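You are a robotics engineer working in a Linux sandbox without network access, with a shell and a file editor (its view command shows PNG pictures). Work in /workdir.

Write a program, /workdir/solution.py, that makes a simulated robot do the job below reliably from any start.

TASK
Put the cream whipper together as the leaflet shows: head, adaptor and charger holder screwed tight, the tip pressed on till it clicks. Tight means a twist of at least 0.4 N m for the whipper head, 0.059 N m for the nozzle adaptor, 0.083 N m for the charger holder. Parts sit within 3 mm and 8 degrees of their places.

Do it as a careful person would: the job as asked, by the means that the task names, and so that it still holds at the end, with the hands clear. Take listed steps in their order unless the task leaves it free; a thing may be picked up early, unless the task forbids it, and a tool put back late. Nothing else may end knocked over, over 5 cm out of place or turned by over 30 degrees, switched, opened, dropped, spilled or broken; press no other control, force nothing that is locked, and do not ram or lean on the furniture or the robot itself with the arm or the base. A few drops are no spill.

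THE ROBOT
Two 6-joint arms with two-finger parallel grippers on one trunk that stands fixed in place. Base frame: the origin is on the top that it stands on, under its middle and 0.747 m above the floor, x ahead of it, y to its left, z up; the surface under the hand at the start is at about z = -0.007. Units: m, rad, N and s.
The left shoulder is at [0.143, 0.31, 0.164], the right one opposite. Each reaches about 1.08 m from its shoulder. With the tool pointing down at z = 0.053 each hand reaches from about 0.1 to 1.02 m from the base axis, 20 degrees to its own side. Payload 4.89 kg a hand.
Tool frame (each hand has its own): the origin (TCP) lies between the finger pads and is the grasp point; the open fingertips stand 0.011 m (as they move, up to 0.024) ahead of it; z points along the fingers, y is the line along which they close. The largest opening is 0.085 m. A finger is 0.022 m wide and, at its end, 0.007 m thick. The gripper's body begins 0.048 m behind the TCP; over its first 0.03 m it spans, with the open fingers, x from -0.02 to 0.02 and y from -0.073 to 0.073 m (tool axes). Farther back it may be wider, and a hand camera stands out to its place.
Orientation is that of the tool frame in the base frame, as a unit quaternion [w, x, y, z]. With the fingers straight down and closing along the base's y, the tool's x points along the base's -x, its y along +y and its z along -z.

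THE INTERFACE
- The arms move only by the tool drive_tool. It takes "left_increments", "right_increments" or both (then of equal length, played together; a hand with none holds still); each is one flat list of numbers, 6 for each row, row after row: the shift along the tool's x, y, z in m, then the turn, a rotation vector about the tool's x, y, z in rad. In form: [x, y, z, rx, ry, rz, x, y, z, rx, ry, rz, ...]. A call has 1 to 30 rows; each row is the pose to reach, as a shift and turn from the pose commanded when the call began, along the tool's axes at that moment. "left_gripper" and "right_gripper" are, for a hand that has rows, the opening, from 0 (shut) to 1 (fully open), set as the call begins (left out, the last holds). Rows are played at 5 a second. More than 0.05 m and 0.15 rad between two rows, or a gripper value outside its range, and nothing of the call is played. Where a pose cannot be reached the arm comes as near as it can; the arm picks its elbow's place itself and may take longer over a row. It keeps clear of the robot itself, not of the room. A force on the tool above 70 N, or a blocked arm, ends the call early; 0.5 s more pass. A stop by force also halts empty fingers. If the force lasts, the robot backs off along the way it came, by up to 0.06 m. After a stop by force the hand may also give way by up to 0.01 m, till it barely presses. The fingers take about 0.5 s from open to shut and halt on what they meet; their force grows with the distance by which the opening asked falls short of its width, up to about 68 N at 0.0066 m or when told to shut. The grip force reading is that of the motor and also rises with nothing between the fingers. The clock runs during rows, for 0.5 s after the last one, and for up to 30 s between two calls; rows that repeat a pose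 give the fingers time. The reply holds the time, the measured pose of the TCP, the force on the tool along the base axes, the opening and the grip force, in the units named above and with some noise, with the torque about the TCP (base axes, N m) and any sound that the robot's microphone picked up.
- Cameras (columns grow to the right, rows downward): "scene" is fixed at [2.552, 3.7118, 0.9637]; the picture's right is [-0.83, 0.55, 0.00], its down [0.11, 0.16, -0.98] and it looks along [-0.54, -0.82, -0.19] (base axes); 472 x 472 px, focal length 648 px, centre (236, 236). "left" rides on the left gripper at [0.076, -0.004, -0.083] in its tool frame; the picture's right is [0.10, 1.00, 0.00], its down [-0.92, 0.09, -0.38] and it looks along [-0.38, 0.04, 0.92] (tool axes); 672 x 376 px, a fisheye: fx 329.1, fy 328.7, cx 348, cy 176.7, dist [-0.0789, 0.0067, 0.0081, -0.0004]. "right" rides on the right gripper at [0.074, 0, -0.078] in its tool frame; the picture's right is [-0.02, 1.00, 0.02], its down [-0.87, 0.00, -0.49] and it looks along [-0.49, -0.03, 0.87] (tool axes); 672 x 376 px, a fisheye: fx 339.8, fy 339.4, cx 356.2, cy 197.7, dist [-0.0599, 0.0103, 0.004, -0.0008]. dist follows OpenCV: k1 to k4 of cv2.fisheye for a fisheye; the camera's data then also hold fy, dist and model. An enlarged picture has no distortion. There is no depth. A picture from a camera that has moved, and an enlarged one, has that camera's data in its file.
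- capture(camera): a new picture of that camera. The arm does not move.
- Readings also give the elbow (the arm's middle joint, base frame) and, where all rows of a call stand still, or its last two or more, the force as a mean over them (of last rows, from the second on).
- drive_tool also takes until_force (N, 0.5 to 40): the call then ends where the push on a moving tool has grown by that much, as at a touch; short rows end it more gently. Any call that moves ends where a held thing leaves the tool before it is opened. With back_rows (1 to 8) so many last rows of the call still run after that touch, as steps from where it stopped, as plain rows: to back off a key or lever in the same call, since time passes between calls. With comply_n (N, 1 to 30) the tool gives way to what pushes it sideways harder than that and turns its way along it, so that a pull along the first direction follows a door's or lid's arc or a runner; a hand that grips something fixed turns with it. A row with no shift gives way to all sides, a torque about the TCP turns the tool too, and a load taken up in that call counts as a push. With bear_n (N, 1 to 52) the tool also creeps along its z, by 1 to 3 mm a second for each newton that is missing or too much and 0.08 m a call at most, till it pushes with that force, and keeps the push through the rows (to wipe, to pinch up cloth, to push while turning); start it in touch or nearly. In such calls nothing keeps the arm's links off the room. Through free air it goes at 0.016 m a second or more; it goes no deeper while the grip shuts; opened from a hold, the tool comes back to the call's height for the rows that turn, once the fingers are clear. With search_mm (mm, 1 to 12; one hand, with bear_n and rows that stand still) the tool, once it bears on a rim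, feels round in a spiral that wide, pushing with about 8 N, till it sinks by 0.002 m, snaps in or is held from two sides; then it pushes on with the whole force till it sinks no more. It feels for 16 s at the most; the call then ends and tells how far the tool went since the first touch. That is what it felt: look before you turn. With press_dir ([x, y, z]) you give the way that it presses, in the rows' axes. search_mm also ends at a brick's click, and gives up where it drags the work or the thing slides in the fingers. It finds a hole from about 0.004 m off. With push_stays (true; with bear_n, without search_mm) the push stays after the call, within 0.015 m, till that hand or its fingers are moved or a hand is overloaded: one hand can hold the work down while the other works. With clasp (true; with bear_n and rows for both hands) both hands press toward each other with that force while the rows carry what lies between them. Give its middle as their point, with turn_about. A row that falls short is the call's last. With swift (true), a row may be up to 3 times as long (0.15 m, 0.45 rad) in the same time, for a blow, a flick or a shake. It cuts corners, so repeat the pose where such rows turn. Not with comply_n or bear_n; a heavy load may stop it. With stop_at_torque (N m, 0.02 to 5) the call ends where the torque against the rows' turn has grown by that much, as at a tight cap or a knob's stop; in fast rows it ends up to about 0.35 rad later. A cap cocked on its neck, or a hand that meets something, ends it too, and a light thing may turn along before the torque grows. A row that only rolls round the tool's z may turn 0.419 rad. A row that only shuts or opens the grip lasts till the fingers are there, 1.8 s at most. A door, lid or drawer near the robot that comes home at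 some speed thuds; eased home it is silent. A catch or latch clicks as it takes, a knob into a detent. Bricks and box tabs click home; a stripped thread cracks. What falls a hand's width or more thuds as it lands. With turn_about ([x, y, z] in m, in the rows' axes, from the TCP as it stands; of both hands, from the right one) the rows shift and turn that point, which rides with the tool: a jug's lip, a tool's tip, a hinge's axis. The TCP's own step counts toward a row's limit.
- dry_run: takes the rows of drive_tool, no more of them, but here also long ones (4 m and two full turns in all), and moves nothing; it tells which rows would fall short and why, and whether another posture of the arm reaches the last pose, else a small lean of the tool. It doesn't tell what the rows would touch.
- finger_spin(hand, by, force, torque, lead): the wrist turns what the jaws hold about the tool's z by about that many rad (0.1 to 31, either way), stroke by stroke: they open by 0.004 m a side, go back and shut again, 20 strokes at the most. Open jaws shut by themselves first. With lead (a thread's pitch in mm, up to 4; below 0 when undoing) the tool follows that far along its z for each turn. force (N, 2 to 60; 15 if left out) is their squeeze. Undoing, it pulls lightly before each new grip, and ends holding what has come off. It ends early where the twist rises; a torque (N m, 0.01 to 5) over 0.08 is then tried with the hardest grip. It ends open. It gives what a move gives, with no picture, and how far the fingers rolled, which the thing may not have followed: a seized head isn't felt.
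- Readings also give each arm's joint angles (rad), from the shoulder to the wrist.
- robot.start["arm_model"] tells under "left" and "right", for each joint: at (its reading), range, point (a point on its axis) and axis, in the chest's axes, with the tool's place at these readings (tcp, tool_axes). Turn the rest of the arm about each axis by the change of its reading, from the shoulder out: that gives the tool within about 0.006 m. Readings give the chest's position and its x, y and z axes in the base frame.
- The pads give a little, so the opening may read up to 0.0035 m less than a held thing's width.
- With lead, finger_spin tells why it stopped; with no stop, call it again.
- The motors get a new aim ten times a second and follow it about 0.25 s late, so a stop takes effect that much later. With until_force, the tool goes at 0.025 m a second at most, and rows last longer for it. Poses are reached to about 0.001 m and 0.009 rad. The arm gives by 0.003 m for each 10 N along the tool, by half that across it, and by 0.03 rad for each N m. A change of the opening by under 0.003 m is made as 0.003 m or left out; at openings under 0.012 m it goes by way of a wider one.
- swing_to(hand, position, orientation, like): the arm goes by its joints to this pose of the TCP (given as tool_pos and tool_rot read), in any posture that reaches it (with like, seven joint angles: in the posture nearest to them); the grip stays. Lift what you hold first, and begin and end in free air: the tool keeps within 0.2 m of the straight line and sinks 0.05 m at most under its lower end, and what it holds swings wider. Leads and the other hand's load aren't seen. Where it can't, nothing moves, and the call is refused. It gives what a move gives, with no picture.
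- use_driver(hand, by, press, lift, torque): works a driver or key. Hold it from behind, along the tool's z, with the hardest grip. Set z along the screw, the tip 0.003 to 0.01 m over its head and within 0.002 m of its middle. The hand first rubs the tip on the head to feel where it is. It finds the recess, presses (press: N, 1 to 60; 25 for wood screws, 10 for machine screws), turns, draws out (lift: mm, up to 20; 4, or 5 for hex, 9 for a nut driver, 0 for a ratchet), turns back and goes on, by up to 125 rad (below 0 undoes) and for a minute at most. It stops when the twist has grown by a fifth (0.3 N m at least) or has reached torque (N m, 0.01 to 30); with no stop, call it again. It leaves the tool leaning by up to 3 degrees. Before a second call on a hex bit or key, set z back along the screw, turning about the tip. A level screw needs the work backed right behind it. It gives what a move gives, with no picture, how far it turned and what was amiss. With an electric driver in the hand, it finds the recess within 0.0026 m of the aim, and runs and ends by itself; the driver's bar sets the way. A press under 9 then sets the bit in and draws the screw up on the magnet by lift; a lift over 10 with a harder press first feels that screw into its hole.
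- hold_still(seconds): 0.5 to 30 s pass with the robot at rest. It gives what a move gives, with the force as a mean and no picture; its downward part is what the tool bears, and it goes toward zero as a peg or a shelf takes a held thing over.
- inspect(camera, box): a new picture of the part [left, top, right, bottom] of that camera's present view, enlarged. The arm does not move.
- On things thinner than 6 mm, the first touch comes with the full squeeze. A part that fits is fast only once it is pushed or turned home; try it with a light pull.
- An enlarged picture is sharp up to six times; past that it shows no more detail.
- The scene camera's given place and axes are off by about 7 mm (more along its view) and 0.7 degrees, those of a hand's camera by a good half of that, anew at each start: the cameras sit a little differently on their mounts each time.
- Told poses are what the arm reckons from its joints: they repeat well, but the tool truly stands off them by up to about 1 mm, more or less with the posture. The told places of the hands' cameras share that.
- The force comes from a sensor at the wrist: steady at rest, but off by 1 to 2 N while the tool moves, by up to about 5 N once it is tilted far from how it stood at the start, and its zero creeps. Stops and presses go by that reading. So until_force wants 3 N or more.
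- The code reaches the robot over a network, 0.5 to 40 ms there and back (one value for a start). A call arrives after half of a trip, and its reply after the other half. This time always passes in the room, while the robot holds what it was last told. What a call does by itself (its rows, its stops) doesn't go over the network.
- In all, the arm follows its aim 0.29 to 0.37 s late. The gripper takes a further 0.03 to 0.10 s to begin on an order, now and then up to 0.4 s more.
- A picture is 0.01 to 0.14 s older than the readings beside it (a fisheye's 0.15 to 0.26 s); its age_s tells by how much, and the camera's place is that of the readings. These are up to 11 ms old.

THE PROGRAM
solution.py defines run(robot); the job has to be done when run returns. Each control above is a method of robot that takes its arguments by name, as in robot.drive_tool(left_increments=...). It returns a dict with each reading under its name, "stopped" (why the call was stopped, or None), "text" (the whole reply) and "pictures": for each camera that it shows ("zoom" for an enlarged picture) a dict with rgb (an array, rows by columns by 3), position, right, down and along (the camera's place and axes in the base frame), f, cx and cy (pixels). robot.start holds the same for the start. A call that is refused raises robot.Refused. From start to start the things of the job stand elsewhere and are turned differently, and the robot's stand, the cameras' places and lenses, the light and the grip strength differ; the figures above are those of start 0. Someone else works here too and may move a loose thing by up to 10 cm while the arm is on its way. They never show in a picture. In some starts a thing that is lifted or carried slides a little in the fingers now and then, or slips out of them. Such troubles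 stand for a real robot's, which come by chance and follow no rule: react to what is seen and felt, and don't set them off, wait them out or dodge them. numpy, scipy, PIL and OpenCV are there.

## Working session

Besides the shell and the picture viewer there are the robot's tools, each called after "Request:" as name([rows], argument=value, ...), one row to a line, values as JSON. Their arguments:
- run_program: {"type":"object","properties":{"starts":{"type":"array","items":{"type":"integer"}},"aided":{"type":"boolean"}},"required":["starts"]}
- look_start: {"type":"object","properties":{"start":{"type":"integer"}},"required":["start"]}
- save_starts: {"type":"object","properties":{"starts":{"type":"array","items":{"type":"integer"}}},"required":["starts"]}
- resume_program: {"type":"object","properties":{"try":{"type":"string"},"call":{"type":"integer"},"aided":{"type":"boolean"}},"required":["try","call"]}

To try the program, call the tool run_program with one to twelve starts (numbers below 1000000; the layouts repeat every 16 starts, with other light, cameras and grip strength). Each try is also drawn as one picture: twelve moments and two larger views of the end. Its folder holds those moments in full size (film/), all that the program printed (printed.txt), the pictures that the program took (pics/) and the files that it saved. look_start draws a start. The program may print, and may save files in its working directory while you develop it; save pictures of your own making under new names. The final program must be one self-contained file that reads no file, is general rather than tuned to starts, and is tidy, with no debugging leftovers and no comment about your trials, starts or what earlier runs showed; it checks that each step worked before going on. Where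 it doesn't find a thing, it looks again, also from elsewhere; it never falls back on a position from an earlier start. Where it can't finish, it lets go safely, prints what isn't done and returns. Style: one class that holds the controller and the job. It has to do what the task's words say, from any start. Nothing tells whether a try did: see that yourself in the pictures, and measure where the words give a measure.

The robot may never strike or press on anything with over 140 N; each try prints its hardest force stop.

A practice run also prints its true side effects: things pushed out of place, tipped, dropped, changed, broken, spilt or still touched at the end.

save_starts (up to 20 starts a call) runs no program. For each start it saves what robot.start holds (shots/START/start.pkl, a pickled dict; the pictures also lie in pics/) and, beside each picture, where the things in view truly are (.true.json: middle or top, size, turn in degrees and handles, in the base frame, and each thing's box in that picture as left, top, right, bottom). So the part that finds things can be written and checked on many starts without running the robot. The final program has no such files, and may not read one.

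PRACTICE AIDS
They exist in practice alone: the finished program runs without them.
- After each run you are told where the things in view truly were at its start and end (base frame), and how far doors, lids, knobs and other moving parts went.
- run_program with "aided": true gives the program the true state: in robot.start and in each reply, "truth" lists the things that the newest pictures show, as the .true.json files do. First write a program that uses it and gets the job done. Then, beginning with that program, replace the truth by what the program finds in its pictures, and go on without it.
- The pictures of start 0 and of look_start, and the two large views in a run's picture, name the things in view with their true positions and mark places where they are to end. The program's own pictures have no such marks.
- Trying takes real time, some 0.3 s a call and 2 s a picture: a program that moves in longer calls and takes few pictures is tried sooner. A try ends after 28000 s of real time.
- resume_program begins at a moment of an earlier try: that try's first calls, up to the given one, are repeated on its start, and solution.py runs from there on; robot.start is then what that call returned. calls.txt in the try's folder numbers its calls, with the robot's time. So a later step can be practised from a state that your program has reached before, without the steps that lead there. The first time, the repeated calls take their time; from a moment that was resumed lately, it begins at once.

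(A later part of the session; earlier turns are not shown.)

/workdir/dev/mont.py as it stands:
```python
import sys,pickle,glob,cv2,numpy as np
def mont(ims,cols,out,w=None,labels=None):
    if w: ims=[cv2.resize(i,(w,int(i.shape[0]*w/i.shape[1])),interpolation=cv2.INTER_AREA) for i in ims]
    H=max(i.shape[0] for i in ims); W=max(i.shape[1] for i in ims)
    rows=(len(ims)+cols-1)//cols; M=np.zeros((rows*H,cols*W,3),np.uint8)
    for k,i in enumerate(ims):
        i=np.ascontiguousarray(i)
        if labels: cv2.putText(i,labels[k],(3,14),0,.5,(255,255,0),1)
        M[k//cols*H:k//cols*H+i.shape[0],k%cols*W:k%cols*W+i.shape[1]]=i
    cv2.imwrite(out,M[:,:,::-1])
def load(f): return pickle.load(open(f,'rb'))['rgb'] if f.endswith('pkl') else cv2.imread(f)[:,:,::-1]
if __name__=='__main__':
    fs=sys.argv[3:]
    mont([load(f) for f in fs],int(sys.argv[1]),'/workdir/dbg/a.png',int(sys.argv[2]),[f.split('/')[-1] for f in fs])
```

```bash
cd /workdir; cat src/20_vision.py; cat dev/f.sh dev/fr.sh dev/full.py dev/ed.py dev/pr.sh
```

```text
    # ------------------------------------------------------------------ pictures

    def make_view(self, hand, picture):
        """A picture with its true camera pose and its colours relative to the table's."""
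        tool = pose(picture["position"], picture["along"], picture["right"]) @ np.linalg.inv(self.told_mount[hand])
        rgb = picture["rgb"][..., :3].astype(np.float32)
        smooth = cv2.GaussianBlur(rgb, (0, 0), 0.7 if "dist" in picture else 1.1)
        mix = np.array([[1, 0, 1 / 3], [-1, -1, 1 / 3], [0, 1, 1 / 3]], np.float32)
        view = SimpleNamespace(hand=hand, lens=picture, tool=tool, camera=tool @ self.mount[hand],
                               opening=self.width(hand), colour=smooth @ mix * np.float32([1.2, 1.2, 1]),
                               tone=np.log(smooth + 12) @ mix, size=np.array(rgb.shape[1::-1]))
        if hand in self.table_tone:
            self.balance(view)
        if "dist" in picture:
            view.clear = ~self.robot_cover(view)
        return view

    def balance(self, view):
        """Takes the table's tone out of a view."""
        tone = view.tone[::6, ::6].reshape(-1, 3) - self.table_tone[view.hand]
        bare = tone[np.all(np.abs(tone) < [0.06, 0.06, 0.6], 1)]
        view.tone -= self.table_tone[view.hand] + (np.median(bare, 0) if len(bare) > 0.15 * len(tone) else 0)

    def look(self, hand):
        return self.make_view(hand, self.call("capture", camera=hand)["pictures"][hand])

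    def zoom(self, hand, point, radius):
        """An enlarged picture of a ball round the point."""
        camera = self.tool(hand) @ self.mount[hand]
        middle = self.project(SimpleNamespace(camera=camera, lens=self.lens[hand]), point)
        half = max(self.lens[hand]["f"] * radius / np.linalg.norm(point - camera[:3, 3]), 45)
        middle = np.clip(middle, 20, PICTURE - 20)
        box = np.clip([middle - half, middle + half], 0, PICTURE).astype(int).ravel().tolist()
        return self.make_view(hand, self.call("inspect", camera=hand, box=box)["pictures"]["zoom"])

    @staticmethod
    def project(view, points):
        lens, local = view.lens, seen_from(view.camera, points)
        if "dist" in lens:
            across = np.hypot(local[..., 0], local[..., 1]) + 1e-12
            angle = np.minimum(np.arctan2(across, local[..., 2]), 1.6)
            gain = angle * np.polyval([*lens["dist"][::-1], 1], angle ** 2) / across
        else:
            gain = 1 / np.maximum(local[..., 2], 1e-3)
        focal = [lens["f"], lens.get("fy", lens["f"])]
        return local[..., :2] * gain[..., None] * focal + [lens["cx"] - 0.5, lens["cy"] - 0.5]

    @staticmethod
    def sample(image, pixels, outside=None):
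        """The image's values at an array of pixel positions."""
        flat = pixels.reshape(-1, 2).astype(np.float32)
        sheet = np.resize(flat, (len(flat) // 1024 + 1, 1024, 2))
        border = cv2.BORDER_REPLICATE if outside is None else cv2.BORDER_CONSTANT
        values = cv2.remap(image, sheet, None, cv2.INTER_LINEAR, borderMode=border, borderValue=(outside or 0,) * 4)
        return values.reshape((-1,) + image.shape[2:])[:len(flat)].reshape(pixels.shape[:-1] + image.shape[2:])

    @staticmethod
    def likeness(name, tone):
        """From 0 to 1, how well a tone suits a part."""
        red, blue, light = np.moveaxis(tone, -1, 0)
        margins = {
            "gasket": lambda: [(blue - 0.2) / 0.15, (blue + 0.8 * red - 0.03) / 0.1, (-red - 0.06) / 0.1],
            "piston": lambda: [(red - 0.33) / 0.2, (red + blue - 0.12) / 0.2],
            "adaptor": lambda: [(-blue - 0.25) / 0.25, (-blue - red - 0.05) / 0.2],
            "charger": lambda: [(blue - red - 0.17) / 0.16, (-red - 0.08) / 0.1, (0.08 - 0.8 * red - blue) / 0.1],
            "holder": lambda: [(-light - 0.5) / 0.3, (red + 0.02) / 0.08, (0.3 - np.hypot(red - 0.1, blue)) / 0.1],
            "tip": lambda: [(red - 0.055) / 0.06, (light + 0.1) / 0.25, (0.25 - np.hypot(red - 0.1, blue)) / 0.1],
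            "lever": lambda: [(-light - 0.5) / 0.3, (0.3 - np.hypot(red - 0.1, blue)) / 0.1],
        }
        return np.clip(0.5 + np.min(margins[name](), 0), 0, 1) if name in margins else None

    def behind_fingers(self, view, points):
        eye, ends = self.mount[view.hand][:3, 3], seen_from(view.tool, points)
        boxes = self.hand_boxes(view.hand, view.opening)[:9] + np.array([[-1], [1]]) * 0.4 * MM
        reach = (boxes[:, :, None] - eye) / (ends - eye + 1e-12)
        enter, leave = reach.min(1).max(2), reach.max(1).min(2)
        return np.any((enter < leave) & (enter < 1), 0)

    # ------------------------------------------------------------------ outlines and their fit

    @staticmethod
    def section(profile):
        """A profile's inside as a picture with five pixels to the mm."""
        image = np.zeros((700, 200), np.uint8)
        cv2.fillPoly(image, [np.round((np.array(profile) + [0, 2]) * 5).astype(np.int32)], 1)
        return cv2.erode(image, np.ones((3, 3))).astype(bool)

    @staticmethod
    def contour(profile, eye, spacing):
        """Rows of point, tangent, outward direction and rim flag for the edges of a round thing."""
        corner = np.array(profile, float)
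        side = np.roll(corner, -1, 0) - corner
        normal = unit(side)[:, ::-1] * [1, -1]
        distance, bearing = np.hypot(eye[0], eye[1]) + 1e-9, np.arctan2(eye[1], eye[0])
        rows = []
        for i, (radius, height) in enumerate(corner):
            before, after = normal[i - 1], normal[i]
            if radius > 0:
                angle = np.linspace(0, 2 * np.pi, max(int(2 * np.pi * radius / spacing), 12), endpoint=False)
                faces = [n[0] * (distance * np.cos(angle) - radius) + n[1] * (eye[2] - height) for n in (before, after)]
                convex = before[0] * after[1] > before[1] * after[0]
                rim = (faces[0] * faces[1] < 0) & convex
                crease = (np.minimum(*faces) > 0) & (before @ after < 0.8) & convex
                way, mean = heading(angle + bearing), before + after
                rows.append(np.column_stack([way * radius + UP * height, np.cross(UP, way),
                                             way * mean[0] + UP * mean[1], rim])[rim | crease])
            cosine = (after[0] * radius + after[1] * (height - eye[2])) / (after[0] * distance + 1e-12)
            if after[0] > 0 and abs(cosine) < 1:
                count = max(int(np.linalg.norm(side[i]) / spacing), 1)
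                line = corner[i] + (np.arange(count)[:, None] + 0.5) / count * side[i]
                for sign in (-1, 1):
                    plane = np.array([heading(bearing + sign * np.arccos(cosine)), UP])
                    rest = np.r_[unit(side[i]) @ plane, after @ plane, 1]
                    rows.append(np.column_stack([line @ plane, np.tile(rest, (count, 1))]))
        return np.vstack(rows)

    def solids(self, name):
        """The round things that make up a part and what is fitted on it, each with its frame in mm."""
        found = [(name, np.eye(4))]
        if name == "head":
            found += [(port, motion((x, 0, 0))) for port, x in PORTS.items()]
            found += [("lever", pose(a, b - a)) for a, b in zip(LEVER, LEVER[1:])]
        for part, (base, *_) in SEATS.items():
            if base == name and part in self.fitted:
                found.append((part, motion(seen_from(self.fitted[name], self.fitted[part][:3, 3]) / MM / self.scale)))
        return found

    def outline(self, solids, view, frame):
        """The edges of solids that a view can see: points, tangents, outward directions, and whose rim each is."""
        inverse = np.linalg.inv(frame)
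        eye = placed(inverse, view.camera[:3, 3])
        rows, owners = [], []
        for name, local in solids:
            spacing = 0.6 + max(radius for radius, _ in PROFILES[name]) / 16
            edge = self.contour(PROFILES[name], seen_from(local, eye), spacing)
            if name == "lever":
                edge = edge[edge[:, 5] > 0.9]
            if name == "bottle":
                edge = edge[(edge[:, 2] > 120) | (np.arange(len(edge)) % 3 == 0)]
            turn = local[:3, :3].T
            rows.append(np.hstack([placed(local, edge[:, :3]), edge[:, 3:6] @ turn, edge[:, 6:9] @ turn]))
            owners.append(np.where(edge[:, 9] > 0, name, ""))
        rows, owners = np.vstack(rows), np.concatenate(owners)
        rays = rows[:, None, :3] + np.geomspace(0.8, 90, 44)[:, None] * unit(eye - rows[:, None, :3])
        points = placed(frame, rows[:, :3])
        hidden = self.behind_fingers(view, points)
        for name, local in solids:
            x, y, z = np.moveaxis(seen_from(local, rays), -1, 0)
            cell = np.clip(z * 5 + 10.5, 0, 699).astype(int), np.minimum(np.hypot(x, y) * 5 + 0.5, 199).astype(int)
            hidden |= self.sections[name][cell].any(1)
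        turn = frame[:3, :3].T
        return points[~hidden], rows[~hidden, 3:6] @ turn, rows[~hidden, 6:9] @ turn, owners[~hidden]

    def edge_candidates(self, view, pixels, normals, owners, reach):
        """Along each normal, the offsets and strengths of the three best edges."""
        offsets = np.arange(-reach - 4, reach + 5)
        line = pixels[:, None] + offsets[:, None] * normals[:, None]
        along = normals[:, None, ::-1] * [1, -1]
        strips = [self.sample(view.colour, line + along * k) for k in (-2, 0, 2)]
        slope = np.linalg.norm(np.gradient(np.mean(strips, 0), axis=1), axis=2)
        askew = np.linalg.norm(strips[2] - strips[0], axis=2) / 4
        strength = np.maximum(slope - 1.2 * askew - 0.4, 0)
        strength = (strength / (strength + 2.5))[:, 4:-4]
        for name in set(owners):
            mine = owners == name
            like = self.likeness(name, self.sample(view.tone, line[mine]))
            if like is not None:
                strength[mine] *= 0.3 + 0.7 * like[:, :-8] * (1 - like[:, 8:])
        low, middle, high = slope[:, 3:-5], slope[:, 4:-4], slope[:, 5:-3]
        strength[(middle < low) | (middle <= high)] = 0
        exact = offsets[4:-4] + np.clip((high - low) / np.maximum(4 * middle - 2 * low - 2 * high, 1e-6), -0.5, 0.5)
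        best = np.argsort(-strength, axis=1)[:, :3]
        return np.take_along_axis(exact, best, 1), np.take_along_axis(strength, best, 1)

    @staticmethod
    def consensus(slopes, offsets, strengths, state, tolerance, draws):
        """The change of a pose's parameters that brings most outline points onto edges."""
        count, size = slopes.shape
        changes = np.zeros((1, size))

        def agreement(trials):
            miss = offsets - (trials @ slopes.T)[..., None]
            return strengths / (1 + (miss / tolerance) ** 2 / 2) ** 2

        def score(trials):
            return agreement(trials).max(2).mean(1) - 0.004 * np.sum((state + trials) ** 2, 1)

        def least_squares(weights, rows, targets):
            weighted = (rows * weights[..., None]).transpose(0, 2, 1)
            right = weighted @ targets[..., None] - tolerance ** 2 * state[:, None]
            return np.linalg.solve(weighted @ rows + tolerance ** 2 * np.eye(size), right)[..., 0]

        if draws:
            chance = strengths.ravel().astype(float) ** 3 + 1e-9
            drawn = np.random.default_rng(0).choice(3 * count, (draws, max(size - 1, 2)), p=chance / chance.sum())
            trials = least_squares(np.ones(drawn.shape), slopes[drawn // 3], offsets.ravel()[drawn])
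            changes = np.vstack([changes, trials[np.argsort(-score(trials))[:24]]])
        for _ in range(8):
            match = agreement(changes)
            changes = least_squares(match.max(2), slopes[None], offsets[np.arange(count), match.argmax(2)])
        best = changes[np.argmax(score(changes))]
        return best, agreement(best[None]).max(2).mean()

    def fit(self, views, outline, frame, pivot, spread):
        """Moves a frame until the outline lies on the views' edges.

        The spread tells how unsure the frame is: three shifts and three turns along the pivot's
        axes, then its scale. Gives the frame and, from 0 to 1, how much of the outline was found.
        """
        basis = np.diag(spread)[np.asarray(spread) > 0]
        state, quality = np.zeros(len(basis)), 0.0

        def moved(values):
            change = values @ basis
            return pivot @ motion(change[:3], change[3:6]) @ np.diag([1 + change[6]] * 3 + [1]) @ np.linalg.inv(pivot)

        for sigmas, draws in ((2.5, 700), (1.0, 400), (0.3, 200), (0, 0)):
            here = moved(state)
            nudges = [moved(state + 0.01 * axis) @ np.linalg.inv(here) for axis in np.eye(len(basis))]
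            lines = []
            for view in views:
                points, tangents, outwards, owners = outline(view, here @ frame)
                pixels = self.project(view, points)
                normals = unit(self.project(view, points + 0.01 * tangents) - pixels + 1e-12)[:, ::-1] * [1, -1]
                normals *= np.sign(np.sum((self.project(view, points + 0.01 * outwards) - pixels) * normals, 1))[:, None]
                slopes = np.column_stack([np.sum((self.project(view, placed(nudge, points)) - pixels) * normals, 1)
                                          for nudge in nudges]) * 100
                inside = np.all((pixels > 3) & (pixels < view.size - 4), 1)
                if inside.sum() >= 8:
                    lines.append((view, pixels[inside], normals[inside], owners[inside], slopes[inside]))
            if not lines:
                return frame, 0.0
            slopes = np.vstack([line[4] for line in lines])
            reach = int(np.clip(sigmas * np.percentile(np.linalg.norm(slopes, axis=1), 70), 4, 110))
            offsets, strengths = map(np.vstack, zip(*(self.edge_candidates(*line[:4], reach) for line in lines)))
            change, quality = self.consensus(slopes, offsets, strengths, state, max(1.5, reach / 14), draws)
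            state += change
        return moved(state) @ frame, quality

    def fit_part(self, views, name, frame, pivot, spread, squash=1.0):
        """Fits a part's outline: its frame, how much of the outline was found, and its scale."""
        solids = self.solids(name)
        sized = frame @ np.diag([*(np.array([1, squash, 1]) * MM * self.scale), 1])
        sized, quality = self.fit(views, lambda view, at: self.outline(solids, view, at), sized, pivot, spread)
        return pose(sized[:3, 3], sized[:3, 2], sized[:3, 0]), quality, np.linalg.norm(sized[:3, 2]) / MM

    def pad_outline(self, view, frame):
        """The edges of the finger pads, in the form that outline gives; the frame is the tool's, in mm."""
        inner, tip = view.opening / 2 / MM + 0.15, self.fingertip(view.opening) / MM
        outer, seam, base = inner + 6.6, inner + 1.58, tip - 37.5
        edges = [((11, outer, base + 2), (11, outer, tip - 5), (0, 1, 0), ""),
                 ((11, seam, base + 2), (11, seam, tip - 5), (0, 1, 0), ""),
                 ((11, seam, base), (11, outer, base), (0, 0, -1), ""),
                 ((-6, inner, tip), (6, inner, tip), (0, -1, 1), "lever"),
                 ((-11, inner, base + 2), (-11, inner, tip - 5), (-1, -1, 0), "lever"),
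                 ((-11, inner + 0.3, base), (-11, inner + 2, base), (-1, 0, -1), "")]
        rows, owners = [], []
        for (start, end, outward, owner), sign in itertools.product(edges, (-1, 1)):
            start, end, outward = np.array([start, end, outward]) * [1, sign, 1]
            for point in np.linspace(start, end, 14):
                rows.append([placed(frame, point), frame[:3, :3] @ unit(end - start), frame[:3, :3] @ outward])
                owners.append(owner)
        return (*np.array(rows).transpose(1, 0, 2), np.array(owners))

    def fit_mount(self, views):
        """Where a camera truly sits on its hand, from pictures of the finger pads, and how well they were seen."""
        tool = views[0].tool
        sized = tool @ np.diag([MM, MM, MM, 1])
        for spread in ([4 * MM] * 3 + [0.008] * 3 + [0], [1 * MM] * 3 + [0.006] * 3 + [0]):
            sized, quality = self.fit(views, self.pad_outline, sized, tool, spread)
        return np.linalg.inv(pose(sized[:3, 3], sized[:3, 2], sized[:3, 0])) @ views[0].camera, quality

#!/bin/bash
cd /workdir/dev; ./mk.sh ../src/[0-5]*.py full.py "$@"; python3 -m py_compile ../solution.py; python3 -m pyflakes ../solution.py 2>/dev/null
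#!/bin/bash
# fr.sh RUN CALL files : build with the program's state of that run at (or just before) that call; files define exp(s)
cd /workdir/dev; python3 - "$1" "$2" <<'P' > /tmp/state.py
import sys,glob,re,pickle,base64,zlib
from types import SimpleNamespace
run,call=sys.argv[1],int(sys.argv[2])
S=sorted((int(re.findall(r'state(\d+)',f)[0]),f) for f in glob.glob(f'/workdir/runs/{run}/state*.pkl')); S=[x for x in S if x[0]<=call]
d=pickle.load(open(S[-1][1],'rb'))
P=sorted((int(re.findall(r'/p(\d+)_',f)[0]),f) for f in glob.glob(f'/workdir/runs/{run}/p0*.pkl')); P=[x for x in P if S[-1][0]<x[0]<=call]
if P: d.update(pickle.load(open(P[-1][1],'rb'))['me'])
d['calls']=call
print("STATE=%r"%base64.b64encode(zlib.compress(pickle.dumps(d))).decode())
print('''
def run(robot):
    import base64, zlib
    Dev.SAVE = False; s = Dev(robot); n = s.calls; Dev.SAVE = True; t = s.truth
    s.__dict__.update(pickle.loads(zlib.decompress(base64.b64decode(STATE)))); s.calls += n; s.truth.update(t); s.edge_distance = s.edge_distance.astype(float)
    try: exp(s)
    except SystemExit: pass
''')
P
shift; shift; ./f.sh /tmp/state.py "$@"


import pickle, time, traceback, re
np.set_printoptions(precision=4, suppress=True, linewidth=200)
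def mm(v): return '(' + ' '.join('%.1f' % (x * 1e3) for x in np.ravel(v)) + ')'
class Dev(WhipperAssembler):
    n = 0; calls = 0; SAVE = True; LIMIT = 5000
    def __init__(s, robot):
        s.truth = {}; s.fresh = set(); s.t0 = time.time(); s.tag = ''; s.heed(robot.start); super().__init__(robot)
    def heed(s, r):
        if r.get('truth'):
            s.fresh = {t['name'].split()[-1] for t in r['truth']}
            for t in r['truth']: s.truth[t['name'].split()[-1]] = t
    def log(s, *a):
        with open('log.txt', 'a') as f: print('#%d' % s.calls, *a, file=f)
    def call(s, control, **k):
        r = super().call(control, **k); s.heed(r); s.calls += 1
        if time.time() - s.t0 > s.LIMIT: print('TIME OUT'); raise SystemExit
        extra = [re.sub(r'; the commanded pose.*', '', l) for l in r['text'].split('\n') if not l.startswith(('left_', 'right_', 'time_s', 'chest', 'head pan', 'left joints', 'right joints')) and 'of its own' not in l and l]
        opts = {a: (round(b, 3) if isinstance(b, float) else b) for a, b in k.items() if 'increments' not in a and a not in ('press_dir', 'turn_about', 'hand') and not ('gripper' in a and b > 0)}
        h = k.get('hand') or ('left' if 'left_increments' in k else 'right' if 'right_increments' in k else None)
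        g = s.reading
        if h and (extra or opts): s.log('   .', h[0].upper(), opts, extra, mm(g[h + '_tool_pos']), 'F', g[h + '_force'], 'M', g[h + '_ft_torque'], 'w', g[h + '_grip_width'])
        if control in ('capture', 'inspect') and s.SAVE:
            h = k['camera']; p = r['pictures']['zoom' if control == 'inspect' else h]
            who = [f.name for f in traceback.extract_stack() if f.name in ('calibrate', 'search', 'examine', 'sight', 'measure', 'measure_grip')]
            p = dict(p, rgb=cv2.imencode('.jpg', p['rgb'][..., :3], [cv2.IMWRITE_JPEG_QUALITY, 97])[1], hand=h, state={k: v for k, v in g.items() if k not in ('pictures', 'text', 'truth')}, truth=dict(s.truth), me=s.state(small=True), calls=s.calls)
            pickle.dump(p, open(f'p{s.calls:04d}_{who[-1] if who else "x"}_{s.tag}.pkl', 'wb'))
        return r
    KEYS = ('parts', 'last_seen', 'fitted', 'scale', 'table', 'walls', 'mount', 'table_tone', 'held', 'worker', 'helper', 'hold', 'site', 'truth', 'calls', 'leaflet', 'clutter', 'edge_distance')
    def state(s, small=False):
        d = {k: getattr(s, k) for k in s.KEYS[:-3 if small else None]}
        if not small: d['edge_distance'] = d['edge_distance'].astype(np.float16); d['reading0'] = {k: v for k, v in s.reading.items() if k not in ('pictures', 'text', 'truth')}
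        return d
    def report(s, e):
        tb = traceback.extract_tb(e.__traceback__)
        s.log('!! SETBACK', repr(e), '<'.join(f.name for f in tb[::-1] if 'super()' not in (f.line or '')))
        pickle.dump(s.state(), open(f'state{s.calls}.pkl', 'wb'))
        if not isinstance(e, RuntimeError): traceback.print_exc(); s.bug = True
    bug = False
    def recover(s):
        if s.bug: raise SystemExit
        super().recover()
    def off(s, n, F=None):
        if n not in s.fresh or (F is None and n not in s.parts): return ''
        t = s.truth[n]; F = s.parts[n] if F is None else F; c = np.array(t['centre'], float); a = np.radians(t['yaw'])
        if n == 'head' and t['tilt'] < 10:
            c = np.r_[c[:2], t['foot_top_z'][0]] - heading(a + np.pi / 2) * (t['size'][1] - t['size'][0]) / 2
            return 'ERR %s yaw %.0f tilt %d' % (mm(F[:3, 3] - c), (np.degrees(np.arctan2(F[1, 0], F[0, 0]) - a) + 180) % 360 - 180, t['tilt'])
        return 'ERR %s tilt %.0f/%d' % (mm(s.middle(n, F) - c), np.degrees(np.arccos(np.clip(F[2, 2], -1, 1))), t['tilt'])
    def fit_part(s, views, name, *a, **k):
        r = super().fit_part(views, name, *a, **k); s.qs.append(round(float(r[1]), 2)); return r
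    qs = []
    def examine(s, n, p):
        s.tag = n; s.qs = []; r = super().examine(n, p); s.log('examine', n, mm(p), r, s.qs, s.off(n), 'scale %.3f' % s.scale if n == 'gasket' else ''); return r
    def sight(s, h, n):
        s.tag = n; s.qs = []; b = s.parts[n]
        try: super().sight(h, n)
        finally: s.log('sight', h, n, s.qs, mm((s.parts[n] - b)[:3, 3]) if n in s.parts else '', s.off(n))
    def measure(s, n):
        s.tag = n; s.qs = []; b = s.parts[n]
        try: super().measure(n)
        finally: s.log('measure', n, s.qs, mm((s.parts[n] - b)[:3, 3]) if n in s.parts else '', s.off(n))
    def measure_grip(s, h):
        g = s.held[h]; s.tag = g.name; s.qs = []; b = g.frame
        try: return super().measure_grip(h)
        finally: s.log('grip', g.name, s.qs, mm((g.frame - b)[:3, 3]), '%.1fdeg' % np.degrees(np.linalg.norm(step_between(b, g.frame)[3:])), s.off(g.name, s.tool(h) @ g.frame))
    def feel_table(s, v):
        super().feel_table(v); t = s.truth.get('bottle'); s.log('table', mm(s.table), t and (t['foot_top_z'], 'scale %.3f' % (t['size'][2] / .122)))
    def choose_site(s):
        t = time.time(); r = super().choose_site(); s.log('SITE', r, s.helper, r and (mm(s.site), mm(s.parts['bottle'][:3, 3]), s.hold.round(2)), '%.0fs' % (time.time() - t)); return r
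    def take(s, h, n, pick):
        s.log('TAKE', h, n, 'lean %.0f' % (np.degrees(np.arccos(-pick[2, 2].clip(-1, 1))) * np.sign(pick[2, 0] + 1e-6)), 'to axis %.0f' % np.degrees(np.arccos(np.clip(-pick[:3, 2] @ s.parts[n][:3, 2], -1, 1)))); super().take(h, n, pick)
    def relocate(s, n, spots=None):
        s.log('RELOCATE', n); super().relocate(n, spots)
    def foot_above(s, h, stage):
        r = super().foot_above(h, stage)
        if stage < 2: s.log('foot', s.held[h].name, mm((s.tool(h) @ s.held[h].frame)[:3, 3] - s.seat(s.held[h].name, 1)))
        return r
    def twist(s, h): r = super().twist(h); s.tw.append(r); return r
    tw = []
    def tighten(s, n):
        s.tw = []; r = super().tighten(n); s.log('TWIST', n, '%.2f' % r, s.tw); return r
    def work_free(s, n):
        s.tw = []; log = s.log; s.log = lambda *a: None
        try: super().work_free(n)
        finally: s.log = log; s.log('WORKED', len(s.tw), 'grip', s.reading[s.helper + '_finger_force'], s.tw[:14], s.tw[-14:])
    def fasten(s, n):
        try: super().fasten(n)
        finally:
            if 'truth' in s.robot.start and 'bottle' in s.parts: s.tag = n; s.zoom(s.helper, s.parts['bottle'][:3, 3] + UP * .165 * s.scale, .06)
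            if n in s.parts: s.log('HOME', n, mm(s.parts[n][2, 3] - s.seat(n, 2)[2]), s.off(n))
    def persist(s, step, *a):
        r = super().persist(step, *a); s.log('=====', step.__name__, *a, r, 'sim %.0fs real %.0fs' % (s.reading['time_s'], time.time() - s.t0))
        pickle.dump(s.state(), open(f'state{s.calls}.pkl', 'wb')); return r
def run(robot):
    try: Dev(robot).assemble()
    except SystemExit: pass
def sub(path, old, new, count=1):
    s=open(path).read(); assert old in s, (path, old[:70]); open(path,'w').write(s.replace(old,new,count))
def redef(path, name, text):
    """replace a method (with its decorator) by text"""
    import re
    s=open(path).read(); m=re.search(r'(    @staticmethod\n)?    def '+name+r'\(.*?(?=\n    (def |@|# ---)|\n\ndef |\Z)',s,re.S); assert m,name
    open(path,'w').write(s[:m.start()]+(text.strip('\n')+'\n' if text.strip() else '')+s[m.end()+(0 if text.strip() else 1):])
H,R,V,F,A,C,J=('/workdir/src/'+n+'.py' for n in ('00_head','10_robot','20_vision','30_find','40_handle','45_act','50_job'))
#!/bin/bash
# pr.sh RUN [from to [width]]
cat /workdir/runs/$1/log.txt | sed "s/'stops so far: [^']*'\(, \)\?//; s/'hardest press of base[^']*'\(, \)\?//" | sed 's/; the commanded pose[^]]*//; s/drive_tool //; s/stopped in row/STOP/; s/_gripper/_g/; s/\([0-9]\.[0-9]\{4\}\)[0-9]*/\1/g; s/the force on the tool changed by as much as was asked/force/; s/the torque grew by the amount asked/torque/; s/ (left hand)//; s/ (right hand)//; s/, /,/g; s/np.float64//; s/stopped: the twist at the wrist rose to the torque asked for/TWISTSTOP/; s/RuntimeError//; s/ hand out of reach,approached as far as the arm can//' | grep -v "{} \[\]\|_g': 0.0} \[\]\|until_force': 6} \[\]" | awk -v a=${2:-0} -v b=${3:-99999} '{n=substr($1,2)+0} n>=a&&n<=b' | cut -c1-${4:-200}
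```

```bash
cd /workdir; cat dev/off.py dev/hw.py dev/hc.py; ls dev runs | head -150
```

```text
"""offline harness"""
import glob,pickle,time,sys
exec(''.join(open(f).read() for f in sorted(glob.glob('/workdir/src/[0-9]*.py'))))
from mont import mont
np.set_printoptions(precision=4,suppress=True,linewidth=170)
def loadp(pat): return [pickle.load(open(f,'rb')) for f in sorted(glob.glob(pat))]
def machine(start):
    return WhipperAssembler(SimpleNamespace(start=pickle.load(open(f'/workdir/shots/{start}/start.pkl','rb'))))
def view(m,p):
    m.reading.update(p['state']); return m.make_view(p['hand'],p)
def draw(m,v,pts,im=None,col=(255,0,255)):
    im=np.ascontiguousarray(v.lens['rgb'][...,:3]).copy() if im is None else im
    for u in m.project(v,pts):
        if np.all(abs(u)<3000): cv2.circle(im,tuple(int(x) for x in np.round(u*8)),10,col,-1,cv2.LINE_AA,3)
    return im
def drawpart(m,v,name,F,im=None,col=(255,0,255),s=None):
    return draw(m,v,m.outline(m.solids(name),v,F@np.diag([MM*(s or m.scale)]*3+[1]))[0],im,col)
def loadj(pat):
    P=loadp(pat if pat.startswith('/') else '/workdir/runs/'+pat)
    for p in P:
        if p['rgb'].ndim<3: p['rgb']=cv2.imdecode(p['rgb'],1)
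    return P
def revive(run,p):
    """the machine as it was when picture p was taken"""
    import re
    m=machine(0); fs=sorted(glob.glob(f'/workdir/runs/{run}/state*.pkl'),key=lambda f:int(re.findall(r'state(\d+)',f)[0]))
    if fs: d=pickle.load(open(fs[0],'rb')); d['edge_distance']=d['edge_distance'].astype(float); m.__dict__.update(d)
    m.__dict__.update(p['me']); m.reading.update(p['state'])
    for h in HANDS:
        for f in sorted(glob.glob(f'/workdir/runs/{run}/p*calibrate*.pkl')):
            c=pickle.load(open(f,'rb'))
            if c['hand']==h and 'dist' in c:
                r=dict(m.reading); m.reading.update(c['state']); m.told_mount[h]=np.linalg.inv(m.tool(h))@pose(c['position'],c['along'],c['right']); m.lens[h]={k:c[k] for k in ('f','fy','cx','cy','dist')}; m.reading=r; break
    return m
def restore(run,call):
    """the machine at a saved state"""
    p=loadp(f'/workdir/runs/{run}/p0006*')[0] if glob.glob(f'/workdir/runs/{run}/p0006*') else loadp(sorted(glob.glob(f'/workdir/runs/{run}/p0*'))[0])[0]
    m=revive(run,p); d=pickle.load(open(f'/workdir/runs/{run}/state{call}.pkl','rb')); d['edge_distance']=d['edge_distance'].astype(float)
    m.reading.update(d.pop('reading0')); m.__dict__.update(d); return m
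def run(robot):
    global W,Hh,rel,st,back
    Dev.SAVE=False; s=Dev(robot); s.log=lambda *a: None
    W='left' if s.tool('left')[2,2]<-0.9 else 'right'; Hh=OTHER[W]
    s.call('capture',camera=Hh)
    def rel(): return (s.truth['holder']['yaw']-s.truth['head']['yaw'])%360
    def st():
        t,h,b=(s.truth[n] for n in('holder','head','bottle'))
        return 'q%.0f: %.2f rel %.0f z %s head %.0f bot %.0f w%.1f F%s'%(np.degrees(s.joints(W)[5]),s.twist(W),rel(),t['foot_top_z'],(h['yaw']-b['yaw'])%360,b['yaw'],s.width(W)*1e3,np.round(s.reading[W+'_force']))+(' '+' '.join(l[:90] for l in s.reading['text'].split('\n') if 'heard' in l or 'stopped' in l))
    def back():
        r=5.7-s.roll_left(W,s.joints(W))
        while r>0.05:
            a=min(r,2.9); n=int(np.ceil(a/0.41)); s.drive(W,[(0,0,0,0,0,-a*k/n) for k in range(1,n+1)]); r-=a
    print(st()); exp(s); print(st())
def roll(s,a,n,**k): s.drive(W,[(0,0,0,0,0,a*i/n) for i in range(1,n+1)],**k)
def setup(s):
    global W,Hh,rel,st,rewind,foot
    W,Hh=s.worker,s.helper
    head=s.parts['head']; foot=placed(head,np.array([15.05,0,31])*MM*s.scale); s.SAVE=False
    s.zoom(Hh,foot,0.05); s.log=lambda *a: None
    def rel(): return (s.truth['holder']['yaw']-s.truth['head']['yaw'])%360
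    def st():
        t,h,b=(s.truth[n] for n in('holder','head','bottle'))
        return 'q%.0f: %.2f rel %.0f z %s head %.0f bot %.0f F%s'%(np.degrees(s.joints(W)[5]),s.twist(W),rel(),t['foot_top_z'],(h['yaw']-b['yaw'])%360,b['yaw'],np.round(s.reading[W+'_force']))+(' '+' '.join(l for l in s.reading['text'].split('\n') if 'heard' in l or 'stopped' in l))
    def rewind(dz=0):
        s.set_jaws(W,0.038); r=5.8-s.roll_left(W,s.joints(W))
        while r>0.05:
            a=min(r,2.9); n=int(np.ceil(a/0.41)); s.drive(W,[(0,0,0,0,0,-a*k/n) for k in range(1,n+1)]); r-=a
        if dz: s.lower(W,dz)
        s.set_jaws(W,0)
def spin(s,a,per):
    n=min(int(np.ceil(a/per)),30); r0=rel(); s.drive(W,[(0,0,0,0,0,per*k) for k in range(1,n+1)]); print('  spin %.0f at %.2f -> %.0f |'%(np.degrees(per*n),per,(r0-rel()+20)%360-20),st())
def scan(s,n,d,stop=9):
    out=[]
    for k in range(n):
        s.drive(W,[(0,0,0,0,0,d)]); out.append('%.0f:%.2f'%(rel(),s.twist(W)))
        if abs(s.twist(W))>stop: break
    print(' '.join(out)); print(st(),s.reading[W+'_ft_torque'])
def shot(s,tag):
    head=s.parts['head']; toblock=unit(head[:3,:3]@np.array([-9.85,7.9,0]))
    s.rest(); s.tag=tag; s.SAVE=True; s.zoom(Hh,foot+toblock*0.004+UP*0.004,0.021); print(tag,st(),s.reading[W+'_ft_torque'])
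def soft(s):
    """turn on by up to 36 deg; True if no corner resisted"""
    top=0; r0=rel()
    for k in range(12):
        s.drive(W,[(0,0,0,0,0,0.052)]); top=max(top,s.twist(W))
        if top>0.35: break
    print('   SOFT' if top<0.35 else '   hard',r0,st()); return top<0.35
dev:
base.py
cal0.py
cm.py
cmpz.py
col.py
devmix.py
e1.py
e10.py
e11.py
e12.py
e13.py
e14.py
e15.py
e16.py
e17.py
e18.py
e19.py
e2.py
e20.py
e21.py
e3.py
e4.py
e5.py
e6.py
e7.py
e8.py
e9.py
ed.py
exp.py
f.sh
fing.py
fr.sh
full.py
h1.py
h10.py
h11.py
h12.py
h13.py
h14.py
h15.py
h16.py
h2.py
h3.py
h4.py
h5.py
h6.py
h7.py
h8.py
h9.py
hc.py
hm.py
hw.py
mk.sh
mont.py
mos.py
off.py
plot.py
pr.sh
rect.py
rect2.py
show.py
sv.py
t1.py
t10.py
t11.py
t2.py
t3.py
t4.py
t5.py
t6.py
t7.py
t8.py
t9.py
top.py
x.sh
x1.py
xr.sh

runs:
002_start2
004_start1
005_start0
005_start1
006_start0
006_start10
006_start11
006_start12
006_start13
006_start14
006_start2
006_start3
006_start5
006_start6
007_start2
008_start2
009_start2
010_start2
011_start2
012_start2
013_start2
014_start2
015_start2
016_start2
017_start2
018_start1
018_start15
018_start17
018_start18
018_start2
018_start20
018_start31
018_start4
019_start18
020_start18
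021_start18
022_start18
023_start18
024_start18
025_start18
026_start18
027_start18
028_start18
029_start18
030_start18
031_start18
032_start18
033_start18
034_start18
035_start18
036_start18
037_start18
038_start18
039_start18
040_start0
040_start1
040_start11
040_start12
040_start14
040_start3
040_start4
040_start7
040_start8
040_start9
041_start1
041_start14
042_start1
043_start1
044_start1
045_start1
```

```bash
cd /workdir; for n in 100 104 101 98; do echo "== $n"; a=$(grep -n "===== add charger" runs/067_start$n/log.txt | sed 's/.*#\([0-9]*\) .*/\1/'); dev/pr.sh 067_start$n $a $((a+75)) 230 | head -24; done
```

```text
== 100
#504 HOME charger (0.9) ERR (0.3 -0.2 0.4) tilt 0/0
#504 ===== add charger True sim 930s real 1854s
#511 measure head [0.29,0.29,0.29] (-0.1 0.3 0.0) ERR (-0.1 -0.1 0.3) yaw -1 tilt 0
#511 TAKE left holder lean -30 to axis 60
#517 sight left holder [0.24] (0.5 0.4 0.0) ERR (-0.4 -0.3 0.1) tilt 90/90
#524 grip holder [0.25,0.26] (0.8 0.2 -1.0) 0.7deg ERR (0.5 0.7 0.1) tilt 89/90
#528 grip holder [0.28,0.22] (0.9 0.5 2.1) 1.8deg ERR (1.1 -1.2 0.2) tilt 2/1
#531 grip holder [0.27,0.27] (-0.1 0.0 0.0) 0.0deg ERR (0.8 -1.1 0.1) tilt 0/2
#535    . L {'until_force': 4} ['STOP 26: force'] (462.6 63.1 207.1) F [1.1,-0.1,1.0] M [-0.18,-0.07,-0.18] w 0.0249
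#535 foot holder (0.7 -0.1 3.7)
#535 foot holder (0.7 -0.1 3.7)
#547    . L {'by': 30,'force': 25,'torque': 0.25,'lead': (2.008)} ['fingers rolled: 21.118','strokes: 7'] (476.9 60.1 205.9) F [-0.1,0.5,0.4] M [-0.08,0.01,-0.01] w 0.0372
#577 TWIST holder 0.02 [0.0,0.0,0.0,0.02,0.03,0.01,-0.05,-0.03,-0.02,-0.01,-0.02,-0.01,-0.02,-0.02,0.0,-0.02,-0.01,-0.01,-0.02,-0.01,-0.02,-0.02,-0.01,-0.01,-0.01,0.0]
== 104
#639 HOME charger (-0.1) ERR (-0.8 -0.7 -0.2) tilt 0/1
#639 ===== add charger True sim 1197s real 2485s
#646 measure head [0.26,0.26,0.26] (-0.4 0.3 1.4) ERR (0.3 -0.3 2.5) yaw -0 tilt 1
#646 TAKE left holder lean 0 to axis 90
#651 sight left holder [0.33] (-0.7 -0.5 0.0) ERR (-0.2 -0.4 0.0) tilt 90/90
#658 grip holder [0.4,0.39] (0.4 -0.5 0.0) 0.7deg ERR (-0.4 0.9 0.2) tilt 89/90
#662 grip holder [0.29,0.29] (-0.2 0.3 -0.4) 0.3deg ERR (-0.6 0.1 -0.2) tilt 0/0
#665    . L {'until_force': 4} ['STOP 27: force'] (406.7 -130.5 210.7) F [-1.4,-1.2,3.0] M [0.07,-0.2,0.04] w 0.0259
#665 foot holder (-0.4 1.8 2.1)
#665 foot holder (-0.4 1.8 2.1)
#675    . L {'by': 30,'force': 25,'torque': 0.25,'lead': (2.118)} ['fingers rolled: 21.118','strokes: 7'] (395.1 -142.1 218.7) F [0.4,0.9,-1.3] M [-0.14,0.02,0.0] w 0.0389
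#705 TWIST holder 0.05 [-0.02,0.01,0.02,0.03,0.05,0.01,-0.04,-0.01,-0.01,-0.01,0.0,0.0,0.0,-0.01,-0.01,0.0,-0.01,0.0,0.0,0.0,0.0,0.0,0.0,0.0,0.0,0.01]
#709    . L {'until_force': 4} ['STOP 7: force'] (396.3 -141.1 242.3) F [-0.5,0.1,0.4] M [0.05,-0.08,-0.01] w 0.0
#711 HOME holder (-1.3) ERR (0.0 -0.3 0.2) tilt 0/0
#711 !! SETBACK ('the holder is not tight') screw<fasten<add<persist
== 101
#427 HOME charger (1.8) ERR (0.1 0.1 0.2) tilt 0/0
#427 ===== add charger True sim 808s real 1776s
#434 measure head [0.32,0.32,0.31] (-0.0 0.0 -0.1) ERR (0.3 0.0 -1.2) yaw 0 tilt 0
#434 TAKE right holder lean -30 to axis 60
#438 sight right holder [0.32] (-1.5 -0.2 0.0) ERR (-0.5 -0.1 0.4) tilt 90/90
#446 grip holder [0.34,0.34] (4.9 0.1 7.8) 6.8deg ERR (-0.2 0.2 -0.4) tilt 83/83
#449 grip holder [0.27,0.27] (-0.4 -0.1 0.6) 0.1deg ERR (0.2 0.5 -0.7) tilt 0/1
#453    . R {'until_force': 4} ['STOP 27: force'] (275.6 0.8 214.9) F [1.5,-1.0,-0.3] M [0.08,0.0,0.02] w 0.0256
#453 foot holder (-0.1 0.2 -0.6)
#453 foot holder (-0.1 0.2 -0.6)
#463    . R {'by': 30,'force': 25,'torque': 0.25,'lead': (2.086)} ['fingers rolled: 3.613','strokes: 3','TWISTSTOP'] (290.2 9.1 214.1) F [-0.2,0.5,-0.3] M [-0.08,-0.05,-0.01] w 0.0384
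#473 TWIST holder 0.18 [-0.01,0.09,0.02,0.09,0.03,0.17,0.18]
#477    . R {'until_force': 4} ['STOP 6: force'] (290.4 9.6 241.9) F [-0.7,0.0,1.2] M [0.0,-0.09,0.01] w 0.0
== 98
#461 HOME charger (0.3) ERR (-0.4 0.3 -0.2) tilt 0/0
#461 ===== add charger True sim 915s real 1876s
#469 measure head [0.32,0.33,0.32] (-0.2 0.0 0.5) ERR (0.4 0.1 1.1) yaw -0 tilt 0
#469 TAKE left holder lean 30 to axis 60
#474 sight left holder [0.41] (0.4 0.1 0.0) ERR (0.5 0.6 0.4) tilt 90/90
#481 grip holder [0.54,0.54] (0.3 0.0 0.7) 0.6deg ERR (0.9 0.6 -0.5) tilt 90/90
#485 grip holder [0.72,0.72] (-0.0 -0.0 -0.1) 0.0deg ERR (0.5 -0.5 0.8) tilt 0/1
#489    . L {'until_force': 4} ['STOP 27: force'] (294.0 -208.7 199.8) F [-0.4,4.7,2.8] M [0.3,0.46,-0.07] w 0.0247
#489 foot holder (0.2 -0.5 -1.0)
#489 foot holder (0.2 -0.5 -1.0)
#499    . L {'by': 30,'force': 25,'torque': 0.25,'lead': (2.0)} ['fingers rolled: 5.428','strokes: 4','TWISTSTOP'] (302.6 -223.0 206.7) F [-1.1,-0.3,-0.3] M [0.05,-0.16,-0.02] w 0.0372
#508 TWIST holder 0.19 [-0.03,0.04,0.07,0.1,0.16,0.22]
#512    . L {'until_force': 4} ['STOP 8: force'] (302.5 -223.3 231.3) F [-2.1,0.8,-0.5] M [-0.11,-0.29,-0.01] w 0.0
```

```bash
cd /workdir; sed -n 535,550p runs/067_start100/calls.txt | cut -c1-200; ls runs/067_start100 | head -80; cat runs/067_start100/printed.txt | tail -30 | cut -c1-400
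```

```text
535 982.1 s drive_tool
536 983.1 s drive_tool
537 984.4 s drive_tool
538 985.2 s drive_tool
539 989.5 s drive_tool
540 993.8 s drive_tool
541 998.0 s drive_tool
542 999.0 s drive_tool
543 999.9 s drive_tool
544 1000.9 s drive_tool
545 1003.1 s drive_tool
546 1004.2 s drive_tool
547 1072.0 s finger_spin
548 1073.2 s drive_tool
549 1074.3 s hold_still
550 1075.5 s drive_tool
calls.txt
film
film.png
log.txt
p0006_calibrate_.pkl
p0007_calibrate_.pkl
p0010_calibrate_.pkl
p0013_calibrate_.pkl
p0016_calibrate_.pkl
p0019_calibrate_.pkl
p0022_calibrate_.pkl
p0024_calibrate_.pkl
p0025_calibrate_.pkl
p0028_calibrate_.pkl
p0031_calibrate_.pkl
p0034_calibrate_.pkl
p0037_calibrate_.pkl
p0040_calibrate_.pkl
p0049_examine_gasket.pkl
p0053_examine_gasket.pkl
p0056_examine_piston.pkl
p0060_examine_piston.pkl
p0063_examine_adaptor.pkl
p0067_examine_adaptor.pkl
p0070_examine_charger.pkl
p0074_examine_charger.pkl
p0079_examine_bottle.pkl
p0083_examine_bottle.pkl
p0086_examine_bottle.pkl
p0090_examine_bottle.pkl
p0095_examine_bottle.pkl
p0099_examine_bottle.pkl
p0103_examine_bottle.pkl
p0107_examine_bottle.pkl
p0113_search_bottle.pkl
p0116_search_bottle.pkl
p0119_search_bottle.pkl
p0122_search_bottle.pkl
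p0125_search_bottle.pkl
p0128_examine_bottle.pkl
p0132_examine_bottle.pkl
p0135_examine_bottle.pkl
p0139_examine_bottle.pkl
p0142_examine_bottle.pkl
p0146_examine_bottle.pkl
p0150_examine_bottle.pkl
p0154_examine_bottle.pkl
p0159_search_bottle.pkl
p0162_search_bottle.pkl
p0165_search_bottle.pkl
p0168_search_bottle.pkl
p0171_search_bottle.pkl
p0174_examine_bottle.pkl
p0178_examine_bottle.pkl
p0181_examine_bottle.pkl
p0185_examine_bottle.pkl
p0188_examine_holder.pkl
p0192_examine_holder.pkl
p0195_examine_tip.pkl
p0199_examine_tip.pkl
p0202_examine_head.pkl
p0206_examine_head.pkl
p0211_sight_bottle.pkl
p0217_measure_bottle.pkl
p0221_measure_bottle.pkl
p0227_sight_gasket.pkl
p0234_measure_grip_gasket.pkl
p0237_measure_grip_gasket.pkl
p0250_x_gasket.pkl
p0253_measure_bottle.pkl
p0257_measure_bottle.pkl
p0262_sight_head.pkl
p0270_measure_grip_head.pkl
p0273_measure_grip_head.pkl
p0353_measure_head.pkl
p0357_measure_head.pkl
p0358_x_head.pkl
p0361_measure_head.pkl
p0365_measure_head.pkl
p0370_sight_piston.pkl
The whipper is put together.
```

```bash
cd /workdir; for r in 041_start1 067_start102 067_start108 067_start101; do echo "== $r"; a=$(grep "TAKE.*holder" runs/$r/log.txt | tail -1 | sed 's/^#\([0-9]*\) .*/\1/'); dev/pr.sh $r $a $((a+400)) 260 | grep -v "sight\|grip holder" | head -12; done; sed -n '/#53[5-9]/p;/#54[0-8]/p' runs/067_start100/log.txt | cut -c1-250
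```

```text
== 041_start1
== 067_start102
#394 measure head [0.31,0.3,0.31] (-0.4 0.4 0.2) ERR (-0.7 0.5 -0.6) yaw 0 tilt 0
#394 TAKE right holder lean -0 to axis 90
#417    . R {'until_force': 4} ['STOP 27: force'] (198.8 47.6 206.7) F [-0.7,0.3,5.3] M [0.58,-0.53,-0.04] w 0.026
#417 foot holder (0.9 0.2 2.0)
#417 foot holder (0.9 0.2 2.0)
#429    . R {'by': 30,'force': 25,'torque': 0.25,'lead': (2.119)} ['fingers rolled: 11.816','strokes: 6','TWISTSTOP'] (187.8 39.3 216.7) F [0.5,-0.4,0.3] M [0.04,0.05,-0.02] w 0.0384
#437 TWIST holder 0.16 [-0.01,0.05,0.1,0.15,0.17]
#442    . R {'until_force': 4} ['STOP 6: force'] (188.2 38.8 245.9) F [0.3,-0.5,0.3] M [0.08,0.02,0.0] w 0.0
#473 WORKED 15 grip 71.2 [0.0,0.35,0.5,0.57,0.49,0.45,0.58,0.65,0.67,0.29,-0.02,0.07,0.0,0.0] [0.35,0.5,0.57,0.49,0.45,0.58,0.65,0.67,0.29,-0.02,0.07,0.0,0.0,0.01]
#480    . R {'by': 30,'force': 25,'torque': 0.25,'lead': (2.119)} ['fingers rolled: 16.214','strokes: 7','TWISTSTOP'] (186.9 39.7 212.4) F [0.2,-0.1,0.2] M [0.03,0.01,0.0] w 0.0389
#486 TWIST holder 0.41 [0.0,0.41,0.56]
#490    . R {'until_force': 4} ['STOP 6: force'] (188.3 39.5 239.9) F [0.1,-0.4,0.7] M [0.13,0.05,0.01] w 0.0
== 067_start108
#688 measure head [0.35,0.11,0.35] (-0.0 -0.2 -0.2) ERR (-0.1 0.4 0.5) yaw 0 tilt 0
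#688 TAKE right holder lean 0 to axis 90
#710    . R {'until_force': 4} ['STOP 27: force'] (155.1 -114.7 191.0) F [3.8,-1.6,3.4] M [0.01,-0.31,-0.35] w 0.0248
#710 foot holder (0.2 0.0 0.3)
#710 foot holder (0.2 0.0 0.3)
#726    . R {'by': 30,'force': 25,'torque': 0.25,'lead': (2.051)} ['fingers rolled: 10.332','strokes: 5','TWISTSTOP'] (139.6 -117.0 206.5) F [0.1,0.8,0.1] M [-0.13,0.03,0.0] w 0.0373
#736 TWIST holder 0.17 [0.0,0.04,0.1,0.11,0.12,0.17,0.23]
#740    . R {'until_force': 4} ['STOP 6: force'] (139.7 -116.7 234.0) F [-0.5,-0.2,1.9] M [-0.05,0.0,0.02] w 0.0
#1017 WORKED 156 grip 35.5 [0.06,0.26,0.35,0.24,0.29,0.32,0.27,0.2,0.31,0.16,0.23,0.42,0.33,0.26] [0.35,0.33,0.26,0.25,0.12,0.36,0.17,0.4,0.32,0.04,0.07,0.05,0.07,-0.01]
#1025    . R {'by': 30,'force': 25,'torque': 0.25,'lead': (2.051)} ['fingers rolled: 16.092','strokes: 8','TWISTSTOP'] (138.1 -116.9 202.1) F [0.9,0.3,0.2] M [-0.07,0.13,0.03] w 0.038
#1032 TWIST holder 0.24 [0.03,0.07,0.27,0.46]
#1036    . R {'until_force': 4} ['STOP 6: force'] (139.7 -117.6 228.7) F [-0.2,-0.6,1.7] M [0.02,0.03,0.04] w 0.0
== 067_start101
#434 measure head [0.32,0.32,0.31] (-0.0 0.0 -0.1) ERR (0.3 0.0 -1.2) yaw 0 tilt 0
#434 TAKE right holder lean -30 to axis 60
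#453    . R {'until_force': 4} ['STOP 27: force'] (275.6 0.8 214.9) F [1.5,-1.0,-0.3] M [0.08,0.0,0.02] w 0.0256
#453 foot holder (-0.1 0.2 -0.6)
#453 foot holder (-0.1 0.2 -0.6)
#463    . R {'by': 30,'force': 25,'torque': 0.25,'lead': (2.086)} ['fingers rolled: 3.613','strokes: 3','TWISTSTOP'] (290.2 9.1 214.1) F [-0.2,0.5,-0.3] M [-0.08,-0.05,-0.01] w 0.0384
#473 TWIST holder 0.18 [-0.01,0.09,0.02,0.09,0.03,0.17,0.18]
#477    . R {'until_force': 4} ['STOP 6: force'] (290.4 9.6 241.9) F [-0.7,0.0,1.2] M [0.0,-0.09,0.01] w 0.0
#504 WORKED 12 grip 67.6 [-0.01,0.03,0.0,0.34,0.65,0.0,0.0,0.0,0.04,0.0,0.0,0.04] [-0.01,0.03,0.0,0.34,0.65,0.0,0.0,0.0,0.04,0.0,0.0,0.04]
#511    . R {'by': 30,'force': 25,'torque': 0.25,'lead': (2.086)} ['fingers rolled: 16.214','strokes: 7','TWISTSTOP'] (289.5 7.6 210.9) F [0.0,0.1,0.2] M [-0.02,-0.02,0.0] w 0.0384
#517 TWIST holder 0.33 [0.0,0.33,0.7]
#522    . R {'until_force': 4} ['STOP 8: force'] (289.7 9.0 236.1) F [-0.4,-0.2,1.9] M [0.01,-0.03,0.0] w 0.0
#535    . L {'until_force': 4} ['stops so far: 1, the hardest at 70 N', 'stopped in row 26 (left hand): the force on the tool changed by as much as was asked'] (462.6 63.1 207.1) F [1.1, -0.1, 1.0] M [-0.18, -0.07, -0.18] w 0.0249
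#535 foot holder (0.7 -0.1 3.7)
#535 foot holder (0.7 -0.1 3.7)
#536    . L {} ['stops so far: 1, the hardest at 70 N'] (461.6 64.2 207.2) F [0.1, 0.4, 0.5] M [-0.1, 0.06, -0.13] w 0.0369
#537    . L {} ['stops so far: 1, the hardest at 70 N'] (462.2 63.3 257.2) F [0.4, 0.4, -0.5] M [-0.12, -0.06, -0.15] w 0.0369
#538    . L {} ['stops so far: 1, the hardest at 70 N'] (462.0 63.8 257.3) F [0.7, 0.4, -0.4] M [-0.12, -0.01, -0.17] w 0.0369
#539    . L {} ['stops so far: 1, the hardest at 70 N'] (496.4 43.5 287.0) F [0.2, 0.7, 0.4] M [-0.13, 0.06, -0.13] w 0.0369
#540    . L {} ['stops so far: 1, the hardest at 70 N'] (501.0 44.7 284.2) F [0.1, 0.0, 0.1] M [-0.03, 0.03, -0.05] w 0.0369
#541    . L {} ['stops so far: 1, the hardest at 70 N'] (479.9 58.9 305.8) F [0.3, -0.1, 0.3] M [0.0, 0.06, -0.03] w 0.0369
#542    . L {} ['stops so far: 1, the hardest at 70 N'] (476.6 60.4 260.9) F [-0.2, 0.5, 0.8] M [-0.09, -0.02, -0.01] w 0.0369
#543    . L {} ['stops so far: 1, the hardest at 70 N'] (477.6 60.4 246.8) F [0.2, 0.4, 0.7] M [-0.07, 0.04, 0.01] w 0.0369
#544    . L {} ['stops so far: 1, the hardest at 70 N'] (477.4 60.4 247.1) F [0.2, 0.6, 0.7] M [-0.1, 0.04, 0.0] w 0.0369
#545    . L {'until_force': 6} ['stops so far: 1, the hardest at 70 N'] (477.3 60.6 212.0) F [0.3, 0.3, 0.5] M [-0.05, 0.05, 0.01] w 0.0369
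#546    . L {'left_gripper': 0.0} ['stops so far: 1, the hardest at 70 N'] (477.3 60.4 212.3) F [-0.4, -0.7, 1.9] M [-0.11, 0.04, 0.0] w 0.0243
#547    . L {'by': 30, 'force': 25, 'torque': 0.25, 'lead': np.float64(2.008)} ['stops so far: 1, the hardest at 70 N', 'fingers rolled: 21.118', 'strokes: 7'] (476.9 60.1 205.9) F [-0.1, 0.5, 0.4] M [-0.08, 0.01, -0.01] w 0.0372
#548    . L {} ['stops so far: 1, the hardest at 70 N'] (477.0 60.1 205.8) F [0.1, 0.2, 0.5] M [-0.04, 0.01, 0.0] w 0.0372grep: runs/041_start1/log.txt: No such file or directory
cat: /workdir/runs/041_start1/log.txt: No such file or directory
```

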